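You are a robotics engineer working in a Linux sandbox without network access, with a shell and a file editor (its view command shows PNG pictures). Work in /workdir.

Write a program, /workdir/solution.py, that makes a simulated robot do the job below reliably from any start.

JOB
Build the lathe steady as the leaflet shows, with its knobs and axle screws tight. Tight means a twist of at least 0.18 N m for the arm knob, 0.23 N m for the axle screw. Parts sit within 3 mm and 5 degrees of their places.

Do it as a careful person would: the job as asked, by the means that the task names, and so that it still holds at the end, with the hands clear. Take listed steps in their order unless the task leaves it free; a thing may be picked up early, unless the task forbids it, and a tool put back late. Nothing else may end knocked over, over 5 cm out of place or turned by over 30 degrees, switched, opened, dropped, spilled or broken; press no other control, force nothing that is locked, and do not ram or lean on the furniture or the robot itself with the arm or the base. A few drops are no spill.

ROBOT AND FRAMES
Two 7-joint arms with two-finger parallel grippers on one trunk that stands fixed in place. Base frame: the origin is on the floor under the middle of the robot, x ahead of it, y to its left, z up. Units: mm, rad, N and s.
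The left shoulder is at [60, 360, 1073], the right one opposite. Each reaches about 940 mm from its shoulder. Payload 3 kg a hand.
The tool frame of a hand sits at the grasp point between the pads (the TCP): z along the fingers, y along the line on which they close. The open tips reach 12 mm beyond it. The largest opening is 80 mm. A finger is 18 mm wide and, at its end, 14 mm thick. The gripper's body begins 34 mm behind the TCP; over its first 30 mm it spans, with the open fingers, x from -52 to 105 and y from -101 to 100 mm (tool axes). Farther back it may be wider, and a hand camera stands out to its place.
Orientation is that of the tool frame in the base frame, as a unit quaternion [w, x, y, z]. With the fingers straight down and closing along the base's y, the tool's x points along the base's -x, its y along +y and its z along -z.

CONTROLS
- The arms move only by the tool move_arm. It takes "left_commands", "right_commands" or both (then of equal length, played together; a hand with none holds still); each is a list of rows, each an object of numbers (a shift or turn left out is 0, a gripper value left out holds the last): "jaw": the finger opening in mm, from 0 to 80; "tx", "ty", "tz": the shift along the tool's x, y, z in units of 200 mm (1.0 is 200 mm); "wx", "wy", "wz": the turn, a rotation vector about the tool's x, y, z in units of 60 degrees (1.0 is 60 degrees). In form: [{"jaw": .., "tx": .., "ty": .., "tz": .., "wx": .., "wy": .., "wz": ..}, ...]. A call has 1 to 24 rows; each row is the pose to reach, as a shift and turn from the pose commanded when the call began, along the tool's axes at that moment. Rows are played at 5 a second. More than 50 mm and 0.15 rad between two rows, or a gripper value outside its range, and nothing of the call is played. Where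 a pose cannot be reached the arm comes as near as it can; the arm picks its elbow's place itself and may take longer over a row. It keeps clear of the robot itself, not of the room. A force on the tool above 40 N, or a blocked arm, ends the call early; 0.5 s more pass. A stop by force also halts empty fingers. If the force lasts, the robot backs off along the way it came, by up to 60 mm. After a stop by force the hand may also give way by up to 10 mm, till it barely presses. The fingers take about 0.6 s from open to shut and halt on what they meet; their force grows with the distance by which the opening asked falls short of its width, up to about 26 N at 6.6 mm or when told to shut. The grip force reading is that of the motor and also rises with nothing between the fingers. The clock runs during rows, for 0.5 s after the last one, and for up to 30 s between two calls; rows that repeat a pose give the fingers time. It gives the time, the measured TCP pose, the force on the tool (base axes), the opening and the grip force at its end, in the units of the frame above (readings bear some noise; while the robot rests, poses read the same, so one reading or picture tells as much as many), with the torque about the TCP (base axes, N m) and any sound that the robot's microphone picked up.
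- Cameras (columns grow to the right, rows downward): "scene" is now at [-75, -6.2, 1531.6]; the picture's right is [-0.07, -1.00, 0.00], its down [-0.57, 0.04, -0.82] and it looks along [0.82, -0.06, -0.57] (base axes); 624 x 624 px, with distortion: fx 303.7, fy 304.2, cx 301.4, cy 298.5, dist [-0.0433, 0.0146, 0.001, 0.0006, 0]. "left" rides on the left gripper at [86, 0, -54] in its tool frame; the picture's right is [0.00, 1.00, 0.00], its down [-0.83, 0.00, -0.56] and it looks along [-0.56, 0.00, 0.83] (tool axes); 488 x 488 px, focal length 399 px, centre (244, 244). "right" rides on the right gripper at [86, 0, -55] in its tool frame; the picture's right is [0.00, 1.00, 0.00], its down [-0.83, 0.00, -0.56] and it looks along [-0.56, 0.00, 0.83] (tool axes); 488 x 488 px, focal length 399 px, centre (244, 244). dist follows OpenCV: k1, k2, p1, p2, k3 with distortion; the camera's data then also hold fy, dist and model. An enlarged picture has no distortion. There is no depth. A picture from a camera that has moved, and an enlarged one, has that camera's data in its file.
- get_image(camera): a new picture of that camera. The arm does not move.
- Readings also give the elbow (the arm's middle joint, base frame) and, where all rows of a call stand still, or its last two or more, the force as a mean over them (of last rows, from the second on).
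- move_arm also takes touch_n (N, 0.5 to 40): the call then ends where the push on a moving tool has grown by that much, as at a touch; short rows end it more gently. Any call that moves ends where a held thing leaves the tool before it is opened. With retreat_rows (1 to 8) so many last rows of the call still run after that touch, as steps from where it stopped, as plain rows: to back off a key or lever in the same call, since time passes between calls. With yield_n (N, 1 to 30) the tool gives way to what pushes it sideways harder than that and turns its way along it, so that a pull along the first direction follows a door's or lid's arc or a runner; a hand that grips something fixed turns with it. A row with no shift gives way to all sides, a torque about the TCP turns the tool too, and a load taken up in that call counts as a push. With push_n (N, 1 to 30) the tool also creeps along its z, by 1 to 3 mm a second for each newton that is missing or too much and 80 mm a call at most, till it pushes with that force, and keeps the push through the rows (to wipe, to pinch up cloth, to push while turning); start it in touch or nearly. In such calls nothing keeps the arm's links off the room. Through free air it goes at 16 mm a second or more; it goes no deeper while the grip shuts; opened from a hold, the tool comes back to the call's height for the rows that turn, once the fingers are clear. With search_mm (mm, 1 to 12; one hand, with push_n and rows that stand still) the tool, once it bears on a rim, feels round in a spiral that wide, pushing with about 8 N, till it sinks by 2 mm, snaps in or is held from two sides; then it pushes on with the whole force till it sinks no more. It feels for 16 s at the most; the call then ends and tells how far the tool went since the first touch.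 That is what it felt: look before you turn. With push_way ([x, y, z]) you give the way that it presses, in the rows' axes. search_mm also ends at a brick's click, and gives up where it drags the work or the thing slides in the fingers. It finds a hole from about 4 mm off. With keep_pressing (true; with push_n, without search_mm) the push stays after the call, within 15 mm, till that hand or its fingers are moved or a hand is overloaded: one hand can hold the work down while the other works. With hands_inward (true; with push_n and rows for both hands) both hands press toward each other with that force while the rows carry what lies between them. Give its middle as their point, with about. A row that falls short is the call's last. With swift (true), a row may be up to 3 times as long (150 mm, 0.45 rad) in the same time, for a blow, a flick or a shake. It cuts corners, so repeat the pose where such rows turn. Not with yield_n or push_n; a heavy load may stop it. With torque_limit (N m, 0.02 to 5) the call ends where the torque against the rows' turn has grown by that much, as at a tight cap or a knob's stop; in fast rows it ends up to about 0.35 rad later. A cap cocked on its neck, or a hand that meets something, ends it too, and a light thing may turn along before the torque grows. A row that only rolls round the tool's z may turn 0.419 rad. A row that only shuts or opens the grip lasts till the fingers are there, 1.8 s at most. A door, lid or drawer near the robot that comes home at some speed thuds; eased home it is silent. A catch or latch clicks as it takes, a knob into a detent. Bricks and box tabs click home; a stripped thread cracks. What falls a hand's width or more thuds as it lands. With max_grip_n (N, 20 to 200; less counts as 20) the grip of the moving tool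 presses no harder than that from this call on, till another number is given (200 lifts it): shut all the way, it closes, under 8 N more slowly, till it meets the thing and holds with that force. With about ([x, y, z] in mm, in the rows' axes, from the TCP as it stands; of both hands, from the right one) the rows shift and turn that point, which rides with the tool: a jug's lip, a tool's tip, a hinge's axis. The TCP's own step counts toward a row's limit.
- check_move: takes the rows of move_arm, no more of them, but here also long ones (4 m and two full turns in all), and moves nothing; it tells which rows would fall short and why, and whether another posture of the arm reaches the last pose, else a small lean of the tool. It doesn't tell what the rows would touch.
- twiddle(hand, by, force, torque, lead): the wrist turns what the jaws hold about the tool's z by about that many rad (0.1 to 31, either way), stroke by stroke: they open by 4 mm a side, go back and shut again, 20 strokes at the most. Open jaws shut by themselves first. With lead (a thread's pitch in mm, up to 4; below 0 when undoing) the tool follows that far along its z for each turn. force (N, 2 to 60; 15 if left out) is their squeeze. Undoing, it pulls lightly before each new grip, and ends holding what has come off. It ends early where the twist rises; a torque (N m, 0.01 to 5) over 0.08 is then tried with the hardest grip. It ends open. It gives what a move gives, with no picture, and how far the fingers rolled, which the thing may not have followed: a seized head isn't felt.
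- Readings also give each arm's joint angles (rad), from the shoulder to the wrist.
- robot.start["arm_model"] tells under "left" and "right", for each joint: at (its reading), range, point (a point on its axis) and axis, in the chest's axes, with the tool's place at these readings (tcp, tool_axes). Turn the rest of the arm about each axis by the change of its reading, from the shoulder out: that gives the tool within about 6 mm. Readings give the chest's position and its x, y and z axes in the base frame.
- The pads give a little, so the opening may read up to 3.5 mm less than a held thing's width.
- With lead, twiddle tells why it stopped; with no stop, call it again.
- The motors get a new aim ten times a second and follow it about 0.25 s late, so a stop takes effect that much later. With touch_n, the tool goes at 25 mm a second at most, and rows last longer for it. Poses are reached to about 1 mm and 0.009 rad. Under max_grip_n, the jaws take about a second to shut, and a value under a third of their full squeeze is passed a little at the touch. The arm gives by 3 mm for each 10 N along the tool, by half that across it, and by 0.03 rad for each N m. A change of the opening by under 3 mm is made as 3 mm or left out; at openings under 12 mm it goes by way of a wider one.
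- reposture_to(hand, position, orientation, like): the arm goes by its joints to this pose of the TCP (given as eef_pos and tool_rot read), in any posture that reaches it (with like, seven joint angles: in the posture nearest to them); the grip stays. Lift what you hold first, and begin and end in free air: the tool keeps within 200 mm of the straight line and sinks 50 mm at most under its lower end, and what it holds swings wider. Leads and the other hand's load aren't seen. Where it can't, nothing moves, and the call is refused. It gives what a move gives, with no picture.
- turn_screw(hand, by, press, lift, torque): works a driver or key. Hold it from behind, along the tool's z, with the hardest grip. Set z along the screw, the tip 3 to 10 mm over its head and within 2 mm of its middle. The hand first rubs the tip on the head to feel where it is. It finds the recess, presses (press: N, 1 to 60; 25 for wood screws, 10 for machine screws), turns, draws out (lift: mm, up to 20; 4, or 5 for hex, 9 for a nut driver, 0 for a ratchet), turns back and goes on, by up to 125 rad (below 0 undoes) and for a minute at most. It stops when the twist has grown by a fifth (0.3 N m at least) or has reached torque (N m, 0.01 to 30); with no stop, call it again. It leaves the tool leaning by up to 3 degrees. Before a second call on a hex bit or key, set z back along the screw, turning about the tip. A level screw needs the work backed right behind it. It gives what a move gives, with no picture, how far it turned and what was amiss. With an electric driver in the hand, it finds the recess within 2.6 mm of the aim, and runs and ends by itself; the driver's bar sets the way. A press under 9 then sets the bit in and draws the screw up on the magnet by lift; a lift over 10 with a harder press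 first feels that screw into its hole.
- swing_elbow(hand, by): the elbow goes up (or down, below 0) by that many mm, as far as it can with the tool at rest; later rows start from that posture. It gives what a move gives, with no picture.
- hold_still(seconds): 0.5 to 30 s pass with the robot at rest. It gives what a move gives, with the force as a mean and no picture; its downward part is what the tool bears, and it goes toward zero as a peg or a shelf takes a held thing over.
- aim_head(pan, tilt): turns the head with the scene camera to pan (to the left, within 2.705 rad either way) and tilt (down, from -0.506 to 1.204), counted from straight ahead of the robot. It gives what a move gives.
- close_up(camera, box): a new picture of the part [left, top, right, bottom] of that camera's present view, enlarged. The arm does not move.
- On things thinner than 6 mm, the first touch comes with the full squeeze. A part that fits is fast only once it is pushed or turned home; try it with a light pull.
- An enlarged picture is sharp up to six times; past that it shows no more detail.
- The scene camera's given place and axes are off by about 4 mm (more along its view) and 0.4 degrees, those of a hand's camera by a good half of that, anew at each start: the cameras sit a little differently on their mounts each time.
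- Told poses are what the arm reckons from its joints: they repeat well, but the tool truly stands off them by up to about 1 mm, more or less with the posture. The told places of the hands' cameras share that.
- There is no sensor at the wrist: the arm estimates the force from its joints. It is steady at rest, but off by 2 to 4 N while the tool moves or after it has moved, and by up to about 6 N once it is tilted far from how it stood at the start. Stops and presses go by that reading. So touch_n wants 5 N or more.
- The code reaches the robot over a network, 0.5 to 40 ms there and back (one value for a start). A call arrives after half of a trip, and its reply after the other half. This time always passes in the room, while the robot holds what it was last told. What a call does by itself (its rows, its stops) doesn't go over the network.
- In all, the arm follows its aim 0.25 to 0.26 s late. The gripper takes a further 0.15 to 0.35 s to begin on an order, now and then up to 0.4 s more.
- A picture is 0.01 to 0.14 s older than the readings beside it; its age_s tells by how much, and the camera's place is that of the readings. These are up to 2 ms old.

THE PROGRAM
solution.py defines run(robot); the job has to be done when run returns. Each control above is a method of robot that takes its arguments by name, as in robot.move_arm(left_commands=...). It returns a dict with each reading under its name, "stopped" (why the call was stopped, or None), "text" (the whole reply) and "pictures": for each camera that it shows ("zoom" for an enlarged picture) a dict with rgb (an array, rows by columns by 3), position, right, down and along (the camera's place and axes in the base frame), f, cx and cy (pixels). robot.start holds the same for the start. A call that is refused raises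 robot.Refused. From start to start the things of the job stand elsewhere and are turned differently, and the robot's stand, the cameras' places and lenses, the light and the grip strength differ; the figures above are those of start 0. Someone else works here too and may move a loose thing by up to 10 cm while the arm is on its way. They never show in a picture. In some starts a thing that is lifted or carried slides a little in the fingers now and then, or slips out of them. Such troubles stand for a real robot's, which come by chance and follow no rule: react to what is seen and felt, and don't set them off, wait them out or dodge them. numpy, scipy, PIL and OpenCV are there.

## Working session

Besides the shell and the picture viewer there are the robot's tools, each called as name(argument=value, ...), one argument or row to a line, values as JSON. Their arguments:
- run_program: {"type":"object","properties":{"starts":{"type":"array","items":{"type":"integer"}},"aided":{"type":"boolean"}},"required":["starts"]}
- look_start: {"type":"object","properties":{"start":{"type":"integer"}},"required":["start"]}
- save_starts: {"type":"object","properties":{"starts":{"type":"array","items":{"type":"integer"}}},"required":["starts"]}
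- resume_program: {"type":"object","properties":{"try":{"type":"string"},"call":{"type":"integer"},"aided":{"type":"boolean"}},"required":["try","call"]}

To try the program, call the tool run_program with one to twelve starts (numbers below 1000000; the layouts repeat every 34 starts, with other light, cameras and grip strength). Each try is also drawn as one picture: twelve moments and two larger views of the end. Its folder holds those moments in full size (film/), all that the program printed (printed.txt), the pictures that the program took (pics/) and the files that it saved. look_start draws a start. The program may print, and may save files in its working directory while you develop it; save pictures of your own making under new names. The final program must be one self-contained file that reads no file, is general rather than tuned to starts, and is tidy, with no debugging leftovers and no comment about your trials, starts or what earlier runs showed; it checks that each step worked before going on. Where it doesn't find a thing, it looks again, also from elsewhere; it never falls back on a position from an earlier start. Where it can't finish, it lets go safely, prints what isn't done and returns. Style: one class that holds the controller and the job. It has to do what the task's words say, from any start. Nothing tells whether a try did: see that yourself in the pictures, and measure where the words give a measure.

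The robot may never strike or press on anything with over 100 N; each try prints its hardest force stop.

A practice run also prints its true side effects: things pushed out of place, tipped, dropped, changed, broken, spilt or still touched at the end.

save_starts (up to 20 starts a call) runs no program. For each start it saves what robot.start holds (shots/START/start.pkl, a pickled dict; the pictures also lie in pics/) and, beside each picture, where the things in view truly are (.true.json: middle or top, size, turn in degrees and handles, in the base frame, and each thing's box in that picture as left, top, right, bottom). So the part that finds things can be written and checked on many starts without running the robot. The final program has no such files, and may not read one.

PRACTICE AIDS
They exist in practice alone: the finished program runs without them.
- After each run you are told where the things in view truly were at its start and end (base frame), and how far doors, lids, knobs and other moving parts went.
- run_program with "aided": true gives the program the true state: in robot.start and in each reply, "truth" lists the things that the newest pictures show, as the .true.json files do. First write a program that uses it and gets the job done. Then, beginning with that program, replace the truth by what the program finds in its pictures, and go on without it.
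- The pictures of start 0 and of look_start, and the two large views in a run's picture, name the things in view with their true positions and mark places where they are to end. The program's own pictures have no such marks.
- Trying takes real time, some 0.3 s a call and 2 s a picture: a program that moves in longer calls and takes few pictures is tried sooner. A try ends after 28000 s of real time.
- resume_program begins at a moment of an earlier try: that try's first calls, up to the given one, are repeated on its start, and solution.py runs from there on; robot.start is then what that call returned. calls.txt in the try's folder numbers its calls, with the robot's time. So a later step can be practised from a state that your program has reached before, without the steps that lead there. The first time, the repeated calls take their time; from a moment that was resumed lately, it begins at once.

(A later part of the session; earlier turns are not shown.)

```bash
cd /workdir; cat src/[a-g]_*.py > solution.py; python3 -m pyflakes solution.py 2>&1 | head; python3 -c "import solution"; grep -nE "open\(|pickle|json|imwrite|print\(|TODO|debug|trial|start [0-9]" solution.py; sed -n 1,420p src/g_ctrl.py
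```

```text
python3.13: No module named pyflakes
867:def footprint(solids, view, margin):
880:    vacant = view.seen & ~footprint(known, view, 2) & (rise > -25)
2445:                print("Setback:", setback)
2503:            print("Giving up:", trouble)
2504:    print("Not done: " + "; ".join(builder.undone()) if builder.undone() else "The lathe steady is built.")


# ---------------------------------------------------------------- the robot at work

BENCH_LEVEL, SURVEY_HEIGHT, HOVER = 749.0, 1210.0, 55.0
PARKED = {hand: tool_pose([500, 420 * side, 1040], 0) for hand, side in SIDES.items()}
LOOKING_DOWN = np.array([[0, -1, 0], [-1, 0, 0], [0, 0, -1.0]])
STATIONS = (("left", 65), ("left", 260), ("left", 455), ("right", -520), ("right", -325), ("right", -130))
TILES = [[left, top, left + 174, top + 174] for top in (0, 174) for left in (70, 244)]
ROW_KEYS = ("tx", "ty", "tz", "wx", "wy", "wz")
ORDER = ("foot", "arm", "washer", "knob", "axle", "wheel", "screw")
THREAD_START = {"knob": 6.2, "screw": 4.5}
WIGGLE = ((1, 0), (2, 0), (2, 0), (0, 0), (-2, 0), (-2, 0), (-1, 2), (1, 2), (1, 0), (1, -2), (-1, -2),
          (0, 0), (0, 0), (0, 0))
PECKS = ((0, 0), (1, 0), (-1, 0), (0, 1), (0, -1), (2, 0), (-2, 0))
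SETBACKS = (RuntimeError, ValueError, LookupError, cv2.error)
PITCH, KNOB_TORQUE, SCREW_TORQUE, STROKE = 1.0, 0.3, 0.33, deg(300)


class Builder:
    """Drives the robot and keeps what is known about the bench. A step that goes wrong raises RuntimeError."""

    def __init__(self, robot):
        self.robot, self.state, self.cameras = robot, robot.start, {}
        for hand in HANDS:
            picture = robot.start["pictures"][hand]
            left, _, right = np.linalg.svd(np.c_[picture["right"], picture["down"], picture["along"]])
            self.cameras[hand] = Bag(frame=inverse(self.tool(hand)) @ pose(picture["position"], left @ right),
                                     f=picture["f"], centre=np.array([picture["cx"], picture["cy"]]) - 0.5)
        self.bench = np.full(MAP_SIZE, BENCH_LEVEL + 130, np.float32)
        self.table = self.board = self.ring = self.home = self.key = None
        self.held = self.attempt = self.taken = self.unchecked = None
        self.loose, self.fitted, self.snug, self.tight = [], {}, set(), set()
        self.flops, self.phantoms, self.resets, self.unsure = [], [], [], False

    # ------------------------------------------------------------ moving

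    def call(self, control, **arguments):
        reply = getattr(self.robot, control)(**arguments)
        if "left_eef_pos" in reply:
            self.state = reply
        return reply

    def tool(self, hand):
        rotation = Rotation.from_quat(np.roll(self.state[hand + "_tool_rot"], -1))
        return pose(self.state[hand + "_eef_pos"], rotation.as_matrix())

    def jaw(self, hand):
        return self.state[hand + "_gripper_width"]

    def roll(self, hand):
        return self.state[hand + "_joint angles"][6]

    def move(self, hand, rows, **options):
        """Plays rows. Gives the reason if they were cut short."""
        return self.call("move_arm", **{hand + "_commands": rows}, **options)["stopped"]

    def play(self, hand, frames, jaw=None, **options):
        """Moves a hand through poses. Gives the reason if it was stopped."""
        frames = [row for before, frame in zip([self.tool(hand), *frames], frames) for row in line(before, frame)]
        for first in range(0, len(frames), 24):
            steps = inverse(self.tool(hand)) @ np.array(frames[first:first + 24])
            rows = [dict(zip(ROW_KEYS, np.r_[step[:3, 3] / 200, turn_vector(step[:3, :3]) / deg(60)].tolist()),
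                         **({} if jaw is None else {"jaw": float(jaw)})) for step in steps]
            stopped = self.move(hand, rows, **options)
            if stopped:
                return stopped
        return None

    def glide(self, hand, target, step=45.0, settle=0, **options):
        """Moves a hand in a straight line, in rows of at most `step`, and rests there for `settle` rows."""
        return self.play(hand, line(self.tool(hand), target, step) + [target] * settle, **options)

    def set_jaw(self, hand, opening):
        for _ in range(2):
            if not self.move(hand, [{"jaw": float(opening)}] * 2):
                break

    def lower(self, hand, target, touch=10.0, stages=((25, 15), (8, 4), (0, 1.5)), up=UP):
        """Goes down to a pose in stages (height, step), which evens out the arm's errors.

        Gives the height at which the tool ends, which is more than zero after a touch.
        """
        for height, step in stages:
            if self.glide(hand, shifted(target, up * height), step, touch_n=touch):
                break
        return (self.tool(hand) - target)[:3, 3] @ up

    def withdraw(self, hand, height=HOVER, up=UP):
        """Goes straight up: slowly at first, and at rest in the end."""
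        start = self.tool(hand)
        heights = [*np.arange(4, 13, 4), *np.linspace(12, height, int(height / 20) + 2)[1:], height, height]
        return self.play(hand, [shifted(start, up * rise) for rise in heights])

    def tangled(self, hand):
        """Whether an arm's joints stand otherwise than they would with the elbow up."""
        return abs(self.roll(hand) - posture(hand, self.tool(hand))[2]) > 0.4

    def untangle(self, hand):
        """Brings an arm that has run into its joint limits back to the posture in which it began."""
        if self.tangled(hand) or not np.isfinite(strain(hand, self.tool(hand))):
            self.glide(hand, shifted(self.tool(hand), UP * max(0, BENCH_LEVEL + 260 - self.tool(hand)[2, 3])))
            self.call("reposture_to", hand=hand, position=PARKED[hand][:3, 3].tolist(),
                      orientation=np.roll(Rotation.from_matrix(PARKED[hand][:3, :3]).as_quat(), 1).tolist(),
                      like=self.robot.start[hand + "_joint angles"])

    def travel(self, hand, target, jaw=None):
        """Takes a hand to a pose, over everything that stands in between. The other hand makes room."""
        other = HANDS[hand == "left"]
        if target is not PARKED[hand] and np.linalg.norm((self.tool(other) - PARKED[other])[:3, 3]) > 30:
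            self.travel(other, PARKED[other])
        if self.tangled(hand):
            self.call("swing_elbow", hand=hand, by=300)
        start, body = self.tool(hand), [HAND, fingers(0, np.ceil(max(self.jaw(hand), jaw or 0)), 9)]
        if self.holds(hand):
            body.append(apply(self.held.part, MODELS[self.held.kind].skin))
        floor = np.maximum(widen(self.heights(), 10), BENCH_LEVEL + 20)
        for level in np.arange(min(start[2, 3], target[2, 3]), 1200, 15):
            first, last = (shifted(frame, UP * max(0, level - frame[2, 3])) for frame in (start, target))
            path = sweep(hand, first, last, self.roll(hand))
            if headroom(floor, path, np.vstack(body)).min() > 10:
                break
        else:
            first, last = start, target
            path = sweep(hand, first, last, self.roll(hand))
        stopped = first[2, 3] > start[2, 3] and self.glide(hand, first)
        stopped = stopped or self.play(hand, [*path[4::4], last, last], jaw)
        stopped = stopped or last[2, 3] > target[2, 3] and self.glide(hand, target, settle=2)
        miss = inverse(self.tool(hand)) @ target
        if stopped or np.linalg.norm(miss[:3, 3]) > 8 or np.linalg.norm(turn_vector(miss[:3, :3])) > 0.08:
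            raise RuntimeError(f"the {hand} hand did not get where it was sent ({stopped or 'out of reach'})")

    # ------------------------------------------------------------ what stands where

    def holds(self, hand):
        return self.held is not None and self.held.hand == hand

    def ground(self):
        """Height map of all that a loose part can lie on."""
        return self.bench if self.board is None else build_up(self.bench, solids_of(self.steady()))

    def steady(self, ring=None):
        """The ring and the parts on it, where they are or with the ring in another pose."""
        ring = self.ring if ring is None else ring
        parts = [Bag(kind=kind, pose=ring @ frame) for (kind, _), frame in self.fitted.items()]
        return [Bag(kind="ring", pose=ring), *parts]

    def stowed(self):
        return [self.key] if self.key and self.key.stowed else []

    def heights(self, *without):
        """Height map of everything but these things and what is held."""
        skipped = {id(thing) for thing in (*without, self.held and self.held.thing)}
        things = [thing for thing in self.loose + self.stowed() if id(thing) not in skipped]
        return build_up(self.ground(), solids_of(things))

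    def forget(self, thing):
        self.loose = [other for other in self.loose if other is not thing]

    def bias(self, tools):
        """A cost for tool poses like one that has failed. Those like two are ruled out."""
        count = sum((np.linalg.norm((tools - flop)[:, :3, 3], axis=1) < 20)
                    & (np.linalg.norm((tools - flop)[:, :3, :3], axis=(1, 2)) < 0.45) for flop in self.flops)
        return np.where(count > 1, np.inf, 6.0 * count)

    # ------------------------------------------------------------ looking

    def look(self, hand, box=None, screen=None):
        """A shot from a hand's camera, of its whole view or of a box in it."""
        reply = self.call("close_up", camera=hand, box=box) if box else self.call("get_image", camera=hand)
        picture, tool = reply["pictures"]["zoom" if box else hand], self.tool(hand)
        blinds = finger_blocks(self.jaw(hand))
        if self.holds(hand):
            blinds += [placed(self.held.part, solid) for solid in MODELS[self.held.kind].solids]
        image = np.asarray(picture["rgb"], np.float32)
        return Bag(frame=tool @ self.cameras[hand].frame, image=image, size=np.array(image.shape[1::-1]),
                   f=picture["f"], centre=np.array([picture["cx"], picture["cy"]]) - 0.5, tool=tool, jaw=self.jaw(hand),
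                   blinds=[placed(tool, solid) for solid in blinds], screen=screen)

    def box_around(self, hand, point, radius):
        """The box in a hand's view around a point that is given in the tool's frame."""
        camera = self.cameras[hand]
        side = int(2 * camera.centre[0] + 1)
        half = int(np.clip(radius * scale_at(camera, point), side / 12, side / 2))
        middle = np.clip(project(camera, point), half, side - half).astype(int)
        return [*(middle - half).tolist(), *(middle + half).tolist()]

    def look_down_from(self, hand, x, y):
        """Holds a hand's camera high over a place, looking straight down and turned no more than the wrist needs."""
        tools = np.array([pose([x, y, SURVEY_HEIGHT], turn(UP * yaw) @ LOOKING_DOWN) @ inverse(self.cameras[hand].frame)
                          for yaw in deg([0, 8, -8, 16, -16, 24, -24, 32, -32])])
        self.travel(hand, tools[np.isfinite(strain(hand, tools)).argmax()], 80)

    def seek_ring(self):
        """Finds the ring anywhere on the bench."""
        for hand, x, y in (("right", 690, -100), ("left", 690, 100), ("right", 690, -300), ("left", 620, 0)):
            self.look_down_from(hand, x, y)
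            found = find_ring(self.look(hand), assembly(self.fitted), BENCH_LEVEL)
            if found.match > 0.45:
                rise = 0.0 if self.board is None else (self.ring - found.pose)[2, 3]
                self.ring = shifted(found.pose, UP * rise)
                return
        raise RuntimeError("the ring is not in sight")

    def calibrate(self, hand):
        """Measures how a camera sits on its hand, from two opposite views of the ring."""
        outward = (self.ring[:3, 3] - SHOULDERS[hand]) * [1, 1, 0]
        spot, fits = self.ring[:3, 3] + UP * 190 - unit(outward) * max(0, np.linalg.norm(outward) - 750), []
        for yaw, jaw in ((90, 70), (-90, 20)):
            self.travel(hand, tool_pose(spot, bearing(outward) + SIDES[hand] * deg(yaw)), jaw)
            shot, found = self.look(hand), Bag(pose=self.ring)
            for reach in (8, 2):
                found = fit([shot], MODELS["ring"].layers, found.pose, [4, 4, 4, 0.01, 0.01, 0.01], reach)
            if found.match < 0.45:
                raise RuntimeError("the ring is not where it was seen")
            fits.append(found)
        result = calibrate(fits, self.cameras[hand].frame)
        if np.linalg.norm((result.mount - self.cameras[hand].frame)[:3, 3]) > 10:
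            raise RuntimeError(f"the {hand} camera could not be calibrated")
        self.cameras[hand].frame = result.mount
        self.ring = level_pose(result.ring[:3, 3], bearing(result.ring[:3, 0]))

    def tour(self, stations, shift=(0, 0)):
        """Enlarged shots straight down from stations along the bench."""
        found = []
        for hand, y in stations:
            self.look_down_from(hand, self.home[0, 3] - 80 + shift[0], self.home[1, 3] + 12 + y + shift[1])
            found.append([self.look(hand, box) for box in TILES])
        return found

    def stations_near(self, *frames):
        return [(hand, y) for hand, y in STATIONS
                if any(abs(self.home[1, 3] + 12 + y - frame[1, 3]) < 190 for frame in frames)]

    def get_bearings(self):
        """Calibrates the cameras and finds the ring, the board, the key and the loose parts."""
        self.seek_ring()
        for hand in ("right", "left"):
            self.calibrate(hand)
        self.home = self.ring
        stations = self.tour(STATIONS)
        tiles = sum(stations, [])
        self.board = board = fit_board(tiles, self.ring @ level_pose([-12.5, 0, 0], np.pi / 2))
        self.bench = bench_heights(table_heights(board), board)
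        stand = fit_key(tiles, board, key_stand(board, bearing(board[:3, 1]))).pose
        self.key = Bag(kind="key", pose=stand, yaw=bearing(stand[:3, 0]), stowed=True)
        cloth = [solid for view in self.take_stock(stations) for solid in cloth_solids(view)]
        self.table = build_up(table_heights(board), cloth)
        self.bench = bench_heights(self.table, board)

    def review(self, *frames):
        """Shots of the bench around some poses, or of all of it if they show that the board has slid."""
        stations = self.tour(self.stations_near(*frames))
        corners = MODELS["board"].solids[0].cloud
        if np.abs(apply(fit_board(sum(stations, []), self.board), corners) - apply(self.board, corners)).max() > 2.5:
            stations = self.tour(STATIONS)
            moved = fit_board(sum(stations, []), self.board) @ inverse(self.board)
            self.board, self.key.pose = moved @ self.board, moved @ self.key.pose
            self.bench = bench_heights(self.table, self.board)
        return stations

    def take_stock(self, stations):
        """Checks the loose parts that these shots show and looks for those that are missing. Gives the plan views."""
        tiles, ground = sum(stations, []), self.ground()
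        if any(in_view(tile, centre_of(self.key)) for tile in tiles):
            found = fit_key(tiles, self.board, self.key.pose)
            if found.match > 0.6:
                self.key.pose, self.key.stowed = found.pose, True
        screen, relief = build_up(ground, solids_of(self.stowed())), terrain(ground)
        for tile in tiles:
            tile.screen, tile.tones = screen, tones(tile, ground, self.board[2, 3])
        views = [mosaic(shots, self.board[2, 3] + 6) for shots in stations]
        for thing in list(self.loose):
            if any(in_view(tile, centre_of(thing), -1) for tile in tiles):
                shots = facing(tiles, centre_of(thing), thing.kind)
                seen = examine(thing.kind, shots, thing.pose, relief, 4, thing.merit > 0.75)
                self.forget(thing)
                self.loose += [seen] * (seen.merit > 0.55)
        fixed = [solid for solid in solids_of(self.stowed() + self.steady()) if not solid.bore]
        racks = [placed(self.board, solid) for solid in MODELS["board"].solids[1:]]
        for (known, strict), kind in product(((fixed + racks, True), (fixed, False)), COUNTS):
            if self.missing(kind):
                found = find_parts(kind, self.missing(kind), tiles, views, relief, known + solids_of(self.loose),
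                                   self.phantoms)
                self.loose += [thing for thing in found if thing.merit > SURE[kind] or not strict]
        return views

    def missing(self, kind):
        return COUNTS[kind] - sum(thing.kind == kind for thing in self.loose + self.stowed() + self.steady())

    def inspect(self, thing):
        """Keeps a doubtful find only if it is seen again from straight above."""
        centre = centre_of(thing)
        hand = HANDS[int(centre[1] < 0)]
        self.look_down_from(hand, min(centre[0], 760), centre[1])
        seen = self.recognise(hand, thing, self.box_around(hand, apply(inverse(self.tool(hand)), centre), 100))
        if seen and seen.merit > SURE[thing.kind] - 0.1:
            thing.pose, thing.merit = seen.pose, max(seen.merit, SURE[thing.kind])
        else:
            self.forget(thing)
            self.phantoms.append(thing)

    def search_for(self, kind):
        """Looks the bench over, from more and more places, till a loose part of a kind is known."""
        for shift in (None, (70, -40), (0, 0), (-70, 95)):
            if shift:
                self.take_stock(self.tour(STATIONS, shift))
            for thing in [thing for thing in self.loose if thing.kind == kind and thing.merit < SURE[kind]]:
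                self.inspect(thing)
            if any(thing.kind == kind for thing in self.loose):
                return
        self.phantoms = []
        raise RuntimeError(f"no {kind} is in sight")

    def sight_ring(self, hand):
        """The fit of the ring, which may have been dragged or turned, from where a hand is."""
        shot, layers, doubt = self.look(hand, screen=self.heights()), assembly(self.fitted), [3, 3, 0.1, 0, 0, 0.03]
        best = fit([shot], layers, self.ring, doubt, 4)
        for guess in level_guesses(shot, layers, self.ring, self.tool(hand)[:3, 3]) if best.match < 0.8 else []:
            found = fit([shot], layers, guess, doubt, 4)
            best = found if found.match > best.match + 0.04 else best
        return Bag(pose=best.pose, match=best.match, shot=shot)

    def see_ring(self, hand):
        """Corrects the ring's pose from where a hand is. Gives the shot."""
        found = self.sight_ring(hand)
        if found.match < 0.45:
            raise RuntimeError("the ring is not where it was")
        self.ring = found.pose
        return found.shot

    def see_seated(self, hand, kind, index):
        """Corrects the poses of the ring and of a part on it from where a hand is. Gives whether the part is there."""
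        shot, shape, frame = self.see_ring(hand), MODELS[kind], self.fitted[kind, index]
        shot.screen = build_up(self.bench, solids_of(Bag(kind=key[0], pose=self.ring @ other)
                                                     for key, other in self.fitted.items() if key[1] != index))
        if kind == "arm":
            return self.see_arm(shot, index)
        expected = self.seat_in(shot, kind, index) @ frame
        doubt = [0.5, 0.5, 2, 0, 0, 0.15] if kind in THREAD_START else [3, 3, 0.1, 0, 0, 0.1]
        guesses = product((0, 20, 40), (0, 3)) if kind == "knob" else [(0, 0)]
        starts = [level_pose(UP * rise, deg(spin)) for spin, rise in guesses]
        found = best_of(fit([shot], shape.layers, expected @ start, doubt, 3, shape.middle) for start in starts)
        if found.match < 0.45 or np.linalg.norm((found.pose - expected)[:2, 3]) > 2.5:
            return False
        if kind in THREAD_START:
            moved = frame @ inverse(expected) @ found.pose
            self.fitted[kind, index] = level_pose(np.r_[frame[:2, 3], moved[2, 3]], bearing(moved[:3, 0]))
        if kind == "wheel":
            self.fitted[kind, index] = shifted(frame, (inverse(self.ring) @ found.pose - frame)[:3, 3] * [1, 1, 0])
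        if kind in ("washer", "knob"):
            self.see_arm(shot, index)
        return True

    def see_arm(self, shot, index):
        """Corrects the pose of an arm, which slides and swings till it is clamped. Gives whether it is there."""
        arm, focus = self.fitted["arm", index], (*seat_of("washer", index, self.fitted)[:2, 3], 100)
        around, own = (assembly(self.fitted, lambda key: (key == ("arm", index)) == muted) for muted in (True, False))
        found = fit([shot], around, self.ring, [1.5, 1.5, 0, 0, 0, 0.01], 3, focus=focus)
        ring = found.pose if found.match > 0.5 else self.ring
        found = best_of(fit([shot], own, ring @ pose(arm[:3, 0] * slide), [3, 3, 0.1, 0, 0, 0.1], 3, arm[:3, 3])
                        for slide in (0, -6, 6))
        moved = inverse(ring) @ found.pose @ arm
        there = found.match > 0.55 and abs((inverse(arm) @ moved)[1, 3]) < 2
        if there:
            self.fitted["arm", index] = moved
        return there

    def seat_in(self, shot, kind, index):
        """The ring's pose as the surroundings of one seat show it."""
        focus = (*seat_of(kind, index, self.fitted)[:2, 3], 60 if kind in BARS else 30)
        found = fit([shot], assembly(self.fitted), self.ring, [0.7, 0.7, 0, 0, 0, 0], 1.5, focus=focus)
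        return found.pose if found.match > 0.5 and found.seen > 30 else self.ring

    def recognise(self, hand, thing, box=None):
        """The fit of a loose part from where a hand is, or None if its place is hidden from there."""
        kind, ground = thing.kind, self.ground()
        shot, relief = self.look(hand, box, self.heights(thing)), terrain(ground)
        shown = in_sight(shot, apply(thing.pose, MODELS[kind].skin)).mean()
        if shown < 0.3:
            return None
        shot.tones = tones(shot, ground, self.board[2, 3])
        seen = examine(kind, [shot], thing.pose, relief, 5, thing.merit >= SURE[kind])
        if seen.merit < (0.8 if kind in BARS else 0.6):
            rotations = attitudes(kind, [0] if kind in (*DISCS, "knob") else [], 20) + [thing.pose[:3, :3]]
            seen = max(seen, identify(kind, [shot], centre_of(thing), rotations, relief), key=lambda found: found.merit)
        return seen if seen.merit > 0.3 or shown > 0.6 or kind in BARS else None

    def see_loose(self, hand, thing):
        """Corrects a loose part's pose from where a hand is, unless it is hidden from there."""
        seen = self.recognise(hand, thing)
        if seen and seen.merit < (0.3 if thing.kind == "screw" else 0.4):
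            self.forget(thing)
            self.phantoms.append(thing)
            raise RuntimeError(f"the {thing.kind} is not where it was")
        thing.pose = (seen or thing).pose

    def see_held(self):
        """Checks the grip and measures how the part lies in the fingers, in which it may have slid or swung."""
        held = self.check_grip()
        shape, grasped = MODELS[held.kind], apply(inverse(held.part), UP * 5)
        size = np.ptp(shape.skin, axis=0).max()
        shot = self.look(held.hand, self.box_around(held.hand, apply(held.part, shape.middle), 10 + size / 2))
        shot.frame, shot.blinds = self.cameras[held.hand].frame, finger_blocks(shot.jaw)
        best = fit([shot], shape.layers, held.part, held.grip.doubt, 4, grasped)
        swings = {"key": sorted(range(-75, 76, 15), key=abs), "screw": ()}.get(held.kind, (0, 12, -12))
        starts = [shifted(held.part, [slide, 0, 0]) for slide in (9, -9, 18, -18) if held.kind in BARS]
        starts += [turned(shifted(held.part, UP * slide), [0, deg(angle), 0], UP * 5)
                   for angle, slide in product(swings, (0, 6))]
        for start in starts:
            if best.match < (0.8 if held.kind in BARS + DISCS else 0.6):
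                found = fit([shot], shape.layers, start, [3, 0.3, 3, 0.01, 0.12, 0.01], 4 + size / 15, grasped)
                best = found if found.match > max(best.match + 0.12, 0.6) and found.seen > 40 else best
        if best.match > 0.4:
            held.part = best.pose

    # ------------------------------------------------------------ taking and setting down

    def feel_grip(self):
        """Opens fingers that have lost what they held."""
```

```bash
cd /workdir; sed -n 420,790p src/g_ctrl.py
```

```text
        """Opens fingers that have lost what they held."""
        held = self.held
        if held and not held.grip.reading[0] < self.jaw(held.hand) < held.grip.reading[1]:
            self.held = None
            self.set_jaw(held.hand, max(held.origin.opening, self.jaw(held.hand)))

    def check_grip(self):
        held = self.held
        self.feel_grip()
        if not self.held:
            raise RuntimeError(f"the {held.kind} is not in the fingers")
        return held

    def seize(self, thing, stance, tool, up=UP):
        """Goes down to a tool pose and closes the fingers on a thing."""
        hand, grip, self.taken = stance.hand, stance.grip, tool
        if self.lower(hand, tool, up=up) > 2.5:
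            raise RuntimeError(f"the hand was stopped on its way down to the {thing.kind}")
        self.set_jaw(hand, 0)
        self.held = Bag(thing=thing, kind=thing.kind, hand=hand, grip=grip, part=grip.part,
                        origin=Bag(hand=hand, grip=grip, tool=tool, opening=stance.opening))
        self.check_grip()

    def release(self, opening, up=UP):
        """Lets go and draws back."""
        hand, self.held = self.held.hand, None
        self.set_jaw(hand, opening)
        if self.withdraw(hand, up=up):
            raise RuntimeError("the hand was caught as it drew back")

    def adapted(self, stance, thing, frame, part):
        """A stance made to suit a part's poses on the bench and in the hand, or None if there is no room for that.

        The hand turns along with the part if it can; else it only shifts.
        """
        middle, planned = MODELS[thing.kind].middle, stance.tool
        turning = nearest_twin(thing.kind, frame, planned @ part) @ inverse(part)
        shifting = shifted(planned, apply(frame, middle) - apply(planned @ part, middle))
        if np.abs(apply(turning, fingers(0, 40, 99)) - apply(planned, fingers(0, 40, 99))).max() < 1.5:
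            return changed(stance, tool=turning)
        room, swung = margins(self.heights(thing)), np.linalg.norm(turn_vector(turning[:3, :3].T @ planned[:3, :3]))
        for tool, fair in ((turning, angle_between(turning[:3, 2], planned[:3, 2]) < 0.2), (shifting, swung < 0.15)):
            cost, opening = tightness(room, tool[None], stance.grip.width)
            if fair and np.isfinite(cost[0] + strain(stance.hand, tool)):
                return changed(stance, tool=tool, opening=opening[0])
        return None

    def pick(self, thing, planned):
        """Lifts a loose part. Does not, and gives False, if a closer look shows that it lies too differently."""
        hand, kind, self.attempt = planned.hand, thing.kind, planned.tool
        self.travel(hand, shifted(planned.tool, UP * HOVER), planned.opening)
        self.see_loose(hand, thing)
        stance = self.adapted(planned, thing, thing.pose, planned.grip.part)
        if not stance:
            return False
        tool = stance.tool
        if abs(stance.opening - self.jaw(hand)) > 2 or np.linalg.norm((tool - planned.tool)[:3]) > 4:
            self.travel(hand, shifted(tool, UP * HOVER), stance.opening)
        self.seize(thing, stance, tool)
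        if self.withdraw(hand):
            raise RuntimeError(f"the {kind} did not come away")
        self.check_grip()
        return True

    def set_down(self, stance):
        """Sets the held part down on the bench."""
        held, rest, self.attempt = self.held, stance.tool @ stance.grip.part, stance.tool
        self.travel(held.hand, shifted(stance.tool, UP * HOVER))
        self.see_held()
        height = self.lower(held.hand, (self.adapted(stance, held.thing, rest, held.part) or stance).tool, 8.0)
        if height > 6 and stance is not held.origin:
            raise RuntimeError(f"the place for the {held.kind} is not free")
        held.thing.pose = lowered(held.kind, self.tool(held.hand) @ held.part, terrain(self.ground()))
        self.release(stance.opening)

    def push(self, thing, push):
        """Pushes or drags a loose part along with the shut fingers and looks where it ends."""
        hand, before, self.attempt = push.hand, centre_of(thing), push.tool
        self.travel(hand, shifted(push.tool, UP * HOVER), 0)
        self.see_loose(hand, thing)
        if np.linalg.norm(centre_of(thing) - before) < 3:
            height = self.lower(hand, push.tool, 6.0, ((25, 15), (12, 4), (-push.spare, 1.5)))
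            if height > (9 if push.on_top else 1.5):
                raise RuntimeError(f"the hand was stopped on its way down to the {thing.kind}")
            if push.on_top:
                start, end = (shifted(tool, UP * max(height - 3, -push.spare)) for tool in (push.tool, push.end))
                self.play(hand, [start, start, *line(start, end, 3)])
            else:
                self.glide(hand, push.end, 4, touch_n=10)
                self.glide(hand, shifted(self.tool(hand), unit((push.tool - push.end)[:3, 3]) * 6))
            self.withdraw(hand)
            self.flops.append(push.tool)
            self.take_stock(self.review(push.end))

    def shift(self, plan):
        """Brings a loose part to another place on the bench."""
        if hasattr(plan, "push"):
            self.push(plan.thing, plan.push)
        elif self.pick(plan.thing, plan.pick):
            self.set_down(plan.put)

    # ------------------------------------------------------------ choosing what to do

    def picks(self, thing, choices, room, hands=HANDS):
        """The ways to take a thing with one of some grips or, with none given, by pinching it: by hand."""
        frames = thing.pose[None] if choices is None else twins(thing.kind, thing.pose)
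        choices = pinches(thing) if choices is None else choices
        found = {hand: stances(hand, frames, choices, room, 0.0, self.bias) for hand in hands}
        return {hand: picks for hand, picks in found.items() if picks}

    def pick_cost(self, thing, choices, room, hands=HANDS):
        return min((pick.cost + pick.grip.cost for picks in self.picks(thing, choices, room, hands).values()
                    for pick in picks.values()), default=np.inf)

    def plan_direct(self, thing, goals, room):
        """The best plan that takes a thing with one grip to one of the goals, which are stances by hand."""
        return cheapest(plan for goal in goals for hand, puts in goal.items()
                        for picks in self.picks(thing, [put.grip for put in puts.values()], room, [hand]).values()
                        for plan in pairings(picks, puts))

    def plan_detour(self, thing, tilts, sequel, hands=HANDS, reach=800, keep_out=(), pinch=False):
        """The best plan that sets a thing down within reach of one of the hands, with the first tilt that serves.

        sequel(thing, room) is the cost of going on from there.
        """
        heights = self.heights(thing)
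        room = margins(heights)
        picks = self.picks(thing, None if pinch else grips(thing.kind), room)
        picks = {hand: varied(own) for hand, own in picks.items()}
        if not picks:
            return None

        def rank(middles):
            spans = [np.min([np.hypot(*(middles - SHOULDERS[hand])[:, :2].T) for hand in group], 0)
                     for group in (picks, hands)]
            return (sum(np.where(span < reach, (np.maximum(span - 620, 0) / 180) ** 2, np.inf) for span in spans)
                    + np.linalg.norm(middles - centre_of(thing), axis=1) / 400
                    + 2.0 * (apply(inverse(self.board), middles)[:, 0] < -150))

        ample, taken = margins(widen(heights, 2)), build_up(heights, [*keep_out, *self.reserved(self.ring)])
        for tilt in tilts:
            rests = resting_places(thing.kind, tilt, self.board, taken, rank)
            plan = plan_setting_down(thing.kind, picks, rests, room, self.bias,
                                     lambda rest: sequel(Bag(kind=thing.kind, pose=rest), ample))
            if plan:
                return changed(plan, thing=thing, index=None)
        return None

    def reserved(self, ring):
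        """The room in which a loose part would be hemmed in by the finished steady."""
        return [placed(ring, solid) for solid in STEADY_ROOM]

    def plan_clearing(self, thing, keep_out):
        """A plan that takes a thing out of some solids."""
        plans = (self.plan_detour(thing, REST_TILTS[thing.kind], lambda *_: 0.0, keep_out=keep_out, pinch=pinch)
                 for pinch in (False, True))
        return next(filter(None, plans), None)

    def plans_to_free(self, thing):
        """Plans for a thing that cannot be gripped: its neighbours are moved, or it is pinched or pushed free."""
        def distance(other):
            return np.linalg.norm(centre_of(other) - centre_of(thing))

        room, choices = margins(self.heights(thing)), grips(thing.kind)
        neighbours = sorted((other for other in self.loose if 0 < distance(other) < 130), key=distance)
        clearings = (self.plan_clearing(other, [cylinder(130, 0, 2000, centre_of(thing)[:2])]) for other in neighbours)
        if self.pick_cost(thing, choices, margins(self.heights(*self.loose))) < self.pick_cost(thing, choices, room):
            yield from clearings
        yield self.plan_detour(thing, REST_TILTS[thing.kind], lambda moved, room: self.pick_cost(moved, choices, room),
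                               pinch=True)
        push = plan_push(thing, room, self.bias,
                         lambda frame: self.pick_cost(Bag(kind=thing.kind, pose=frame), choices, room))
        yield push and Bag(thing=thing, push=push, index=None)
        yield from clearings

    def free_seats(self, kind):
        if kind == "key":  # held by its shaft, it can only be brought in from one side
            return dict(enumerate(key_stand(self.board, self.key.yaw + deg(angle)) for angle in (45, 60, -50)))
        return {index: self.ring @ seat_of(kind, index, self.fitted)
                for index in range(COUNTS[kind]) if (kind, index) not in self.fitted}

    def plans(self, kind):
        """Moves toward mounting a part, the most direct first: to its seat `index` or, with none, to a better place."""
        things, room = [thing for thing in self.loose if thing.kind == kind], margins(self.heights())
        goals = {index: {hand: stances(hand, twins(kind, seat), grips(kind, True), room, None, self.bias)
                         for hand in HANDS}
                 for index, seat in self.free_seats(kind).items()}
        hands = [hand for hand in HANDS if any(goal[hand] for goal in goals.values())]
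        if not hands:
            raise RuntimeError(f"the seat of the {kind} is out of reach")
        options, rooms = {index: [] for index in goals}, [margins(self.heights(thing)) for thing in things]
        for (thing, room), (index, goal) in product(zip(things, rooms), goals.items()):
            plan = self.plan_direct(thing, [goal], room)
            options[index] += [changed(plan, thing=thing, index=index)] if plan else []
        yield cheapest(min(filter(None, options.values()), key=len, default=[]))

        def mounting(thing, room):
            return getattr(self.plan_direct(thing, goals.values(), room), "cost", np.inf)

        def handing_over(thing, room):
            return self.pick_cost(thing, grips(kind), room, hands)

        def standing_up(thing, room):
            choices = [grip for grip in grips(kind) if grip.across and -64 < grip.family[0] <= 0]
            return self.pick_cost(thing, choices, room, hands)

        detours = [self.plan_detour(thing, REST_TILTS[kind][:1], mounting, hands) for thing in things]
        yield cheapest(filter(None, detours))
        for thing, room in zip(things, rooms):
            if handing_over(thing, room) == np.inf:
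                yield self.plan_detour(thing, REST_TILTS[kind][:1], handing_over, hands, 900)
            if kind in ("axle", "knob"):
                yield self.plan_detour(thing, [99 if kind == "axle" else 90], standing_up, hands)
        for thing in things:
            yield from self.plans_to_free(thing)

    def plan(self, kind):
        plan = next(filter(None, self.plans(kind)), None)
        if not plan:
            raise RuntimeError(f"no {kind} can be taken as it lies")
        return plan

    # ------------------------------------------------------------ mounting

    def add(self, kind):
        """Mounts one more part of a kind, or stands a key that has fallen in its block."""
        for _ in range(10):
            self.place_ring()
            self.search_for(kind)
            plan = self.plan(kind)
            if plan.index is None:
                self.shift(plan)
            elif self.pick(plan.thing, plan.pick):
                return self.return_key(plan.put) if kind == "key" else self.mount(plan.index, plan.put)
        raise RuntimeError(f"no {kind} could be brought to its seat")

    def mount(self, index, stance):
        """Puts the held part on its seat, lets go and checks it."""
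        held, self.attempt = self.held, stance.tool
        hand, kind, rise = held.hand, held.kind, max(stance.grip.rise, THREAD_START.get(held.kind, 0.0))
        hover = shifted(stance.tool, UP * (HOLDS[kind].entry - stance.grip.rise + 35))
        if kind in BARS:  # a bar hides its own seat, which is therefore seen from one side
            hover = min((hover @ pose([0, side, 0]) for side in (55, -55)), key=lambda tool: posture(hand, tool)[0])
        for _ in range(3):
            self.travel(hand, hover)
            self.see_held()
            seat = self.seat_in(self.see_ring(hand), kind, index) @ seat_of(kind, index, self.fitted)
            frame = nearest_twin(kind, seat, stance.tool @ held.part)
            if self.insert(hand, shifted(frame, UP * rise) @ inverse(held.part), HOLDS[kind].entry - rise, kind):
                break
            self.withdraw(hand, hover[2, 3] - self.tool(hand)[2, 3])
        else:
            raise RuntimeError(f"the {kind} would not go on its seat")
        if kind == "knob":
            self.stroke(hand, push_n=5)
        self.forget(held.thing)
        seat = shifted(seat_of(kind, index, self.fitted), UP * THREAD_START.get(kind, 0.0))
        self.fitted[kind, index] = nearest_twin(kind, seat, inverse(self.ring) @ self.tool(hand) @ held.part)
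        self.unchecked = hand, kind, index
        self.release(stance.opening)
        self.confirm(*self.unchecked)

    def peck(self, hand, target, depth, spacing, up=UP):
        """Tries spot after spot till a held pin goes into its hole, which is `depth` deep. Gives whether it did."""
        stages = ((depth + 14, 12), (depth + 3, 4), (max(depth - 10, 0), 1.5), (-0.5, 3))
        for offset in PECKS:
            aim = shifted(target, turn(UP * bearing(target[:3, 0])) @ [*offset, 0] * spacing)
            if self.lower(hand, aim, 6.0, stages[any(offset):], up) < depth - 4:
                return True
            self.glide(hand, shifted(self.tool(hand), up * 10), 5)
        return False

    def insert(self, hand, target, depth, kind):
        """Lowers the held part by the last `depth` of its way, feeling for the opening. Gives whether it is home."""
        if kind == "screw":
            return self.peck(hand, target, depth, 1.8)
        stages = ((depth + 14, 12), (depth + 3, 4), (-0.5, 1.5))
        height, push = self.lower(hand, target, 8.0, stages), 15 if kind == "foot" else 8
        enough, rim = depth - 7 if kind in DISCS else 2.2, max(2.2, depth - 3)
        if kind == "axle" and rim < height < depth + 3:  # its chamfer may only have brushed the rim
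            self.move(hand, [{}] * 5, push_n=push)
            height = (self.tool(hand) - target)[2, 3]
        if rim < height < depth + 3:
            self.move(hand, [{}] * 3, push_n=push, search_mm=3)
        elif 1.2 < height < depth - 3 and (height > enough or kind not in DISCS):
            self.move(hand, [{"ty": side / 200, "wz": angle / 60} for side, angle in WIGGLE], push_n=push)
        home = (self.tool(hand) - target)[2, 3] < enough
        if kind == "arm" or height > 1.2 and kind in BARS + DISCS:  # else the fingertips catch on the seat as they open
            self.glide(hand, shifted(self.tool(hand), UP * 1.5))
        return home

    def look_over(self, hand, kind, index):
        """Looks, if need be from several sides, whether a part sits on its seat."""
        above = apply(self.ring @ self.fitted[kind, index], UP * (MODELS[kind].height + 60))
        there = np.linalg.norm(self.tool(hand)[:3, 3] - above) < 70 and self.see_seated(hand, kind, index)
        for yaw in deg([45, -45, 110, -110]):
            tool = tool_pose(above, bearing(above - SHOULDERS[hand]) + yaw)
            if not there and np.isfinite(strain(hand, tool)):
                self.travel(hand, tool, 70)
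                there = self.see_seated(hand, kind, index)
        return there

    def straighten(self, kind, index):
        """Closes a hand around a seat, which sets a cocked part straight. Gives whether the part is felt or seen."""
        stance, felt = self.hover_over(kind, index), False
        if self.lower(stance.hand, stance.tool) < 2.5:
            self.set_jaw(stance.hand, 0)
            felt = stance.grip.reading[0] < self.jaw(stance.hand) < stance.grip.width + 3.5
            self.set_jaw(stance.hand, stance.opening)
        self.withdraw(stance.hand)
        return self.look_over(stance.hand, kind, index) or felt

    def confirm(self, hand, kind, index):
        """Makes sure that a part sits on its seat."""
        there = self.look_over(hand, kind, index) or self.straighten(kind, index)
        self.unchecked = None
        if not there:
            del self.fitted[kind, index]
            self.snug.discard((kind, index))
            self.tight.discard((kind, index))
            raise RuntimeError(f"the {kind} does not sit on its seat")

    def hover_over(self, kind, index):
        """Brings a hand over a part that sits on the ring, ready to grip it. Gives the stance."""
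        thing = Bag(kind=kind, pose=self.ring @ self.fitted[kind, index])
        others = [other for other in self.steady() if not np.array_equal(other.pose, thing.pose)]
        room = margins(build_up(self.bench, solids_of(others + self.loose)))
        choices = [head_grip()] if kind == "screw" else grips(kind, True)[:1 if kind == "knob" else None]
        if kind == "arm" and ("knob", index) in self.fitted:  # the hand stays beside the knob
            choices = [grip for grip in grips(kind) if not grip.family[0] and -40 < grip.tool[0, 3] < -10]
        stance = cheapest(pick for picks in self.picks(thing, choices, room).values() for pick in picks.values())
        if not stance:
            raise RuntimeError(f"the {kind} on the ring is out of reach")
        self.travel(stance.hand, shifted(stance.tool, UP * HOVER), stance.opening)
        return stance

    def grip_seated(self, kind, index):
        """Closes a hand on a part that sits on the ring. Gives the stance."""
        stance = self.hover_over(kind, index)
        hover = self.tool(stance.hand)
        self.confirm(stance.hand, kind, index)
        if np.abs(self.tool(stance.hand) - hover).max() > 0.5:
            self.travel(stance.hand, hover, stance.opening)
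        frame = nearest_twin(kind, self.ring @ self.fitted[kind, index], stance.tool @ stance.grip.part)
        self.seize(Bag(kind=kind), stance, frame @ stance.grip.tool)
        self.held = None
        return stance

    def slot_offset(self, index):
        """How far an arm stands along its slot from where it belongs."""
        return (inverse(seat_of("arm", index, {})) @ self.fitted["arm", index])[0, 3]

    def misplaced(self, index):
        """Whether an arm needs to be set right. More is put up with once it is clamped."""
        miss = np.linalg.norm((seat_of("axle", index, self.fitted) - seat_of("axle", index, {}))[:3, 3])
        clamped = ("knob", index) in self.tight
        return (abs(self.slot_offset(index)) > 1.5 and (miss > 2.6 or not clamped)
                and ("axle", index) not in self.fitted and self.resets.count((index, clamped)) < (2 if clamped else 5))

    def centre_arm(self, index):
        """Slides an arm along its slot till the stud is in the middle."""
        self.resets.append((index, False))
        stance = self.grip_seated("arm", index)
        way = -self.slot_offset(index) * (self.ring @ self.fitted["arm", index])[:3, 0]
        self.lower(stance.hand, shifted(self.tool(stance.hand), way), 8.0, ((2, 1), (0, 0.7)))
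        self.fitted["arm", index] = seat_of("arm", index, self.fitted)
        self.set_jaw(stance.hand, stance.opening)
        self.withdraw(stance.hand)
        self.confirm(stance.hand, "arm", index)

    # ------------------------------------------------------------ tightening
```

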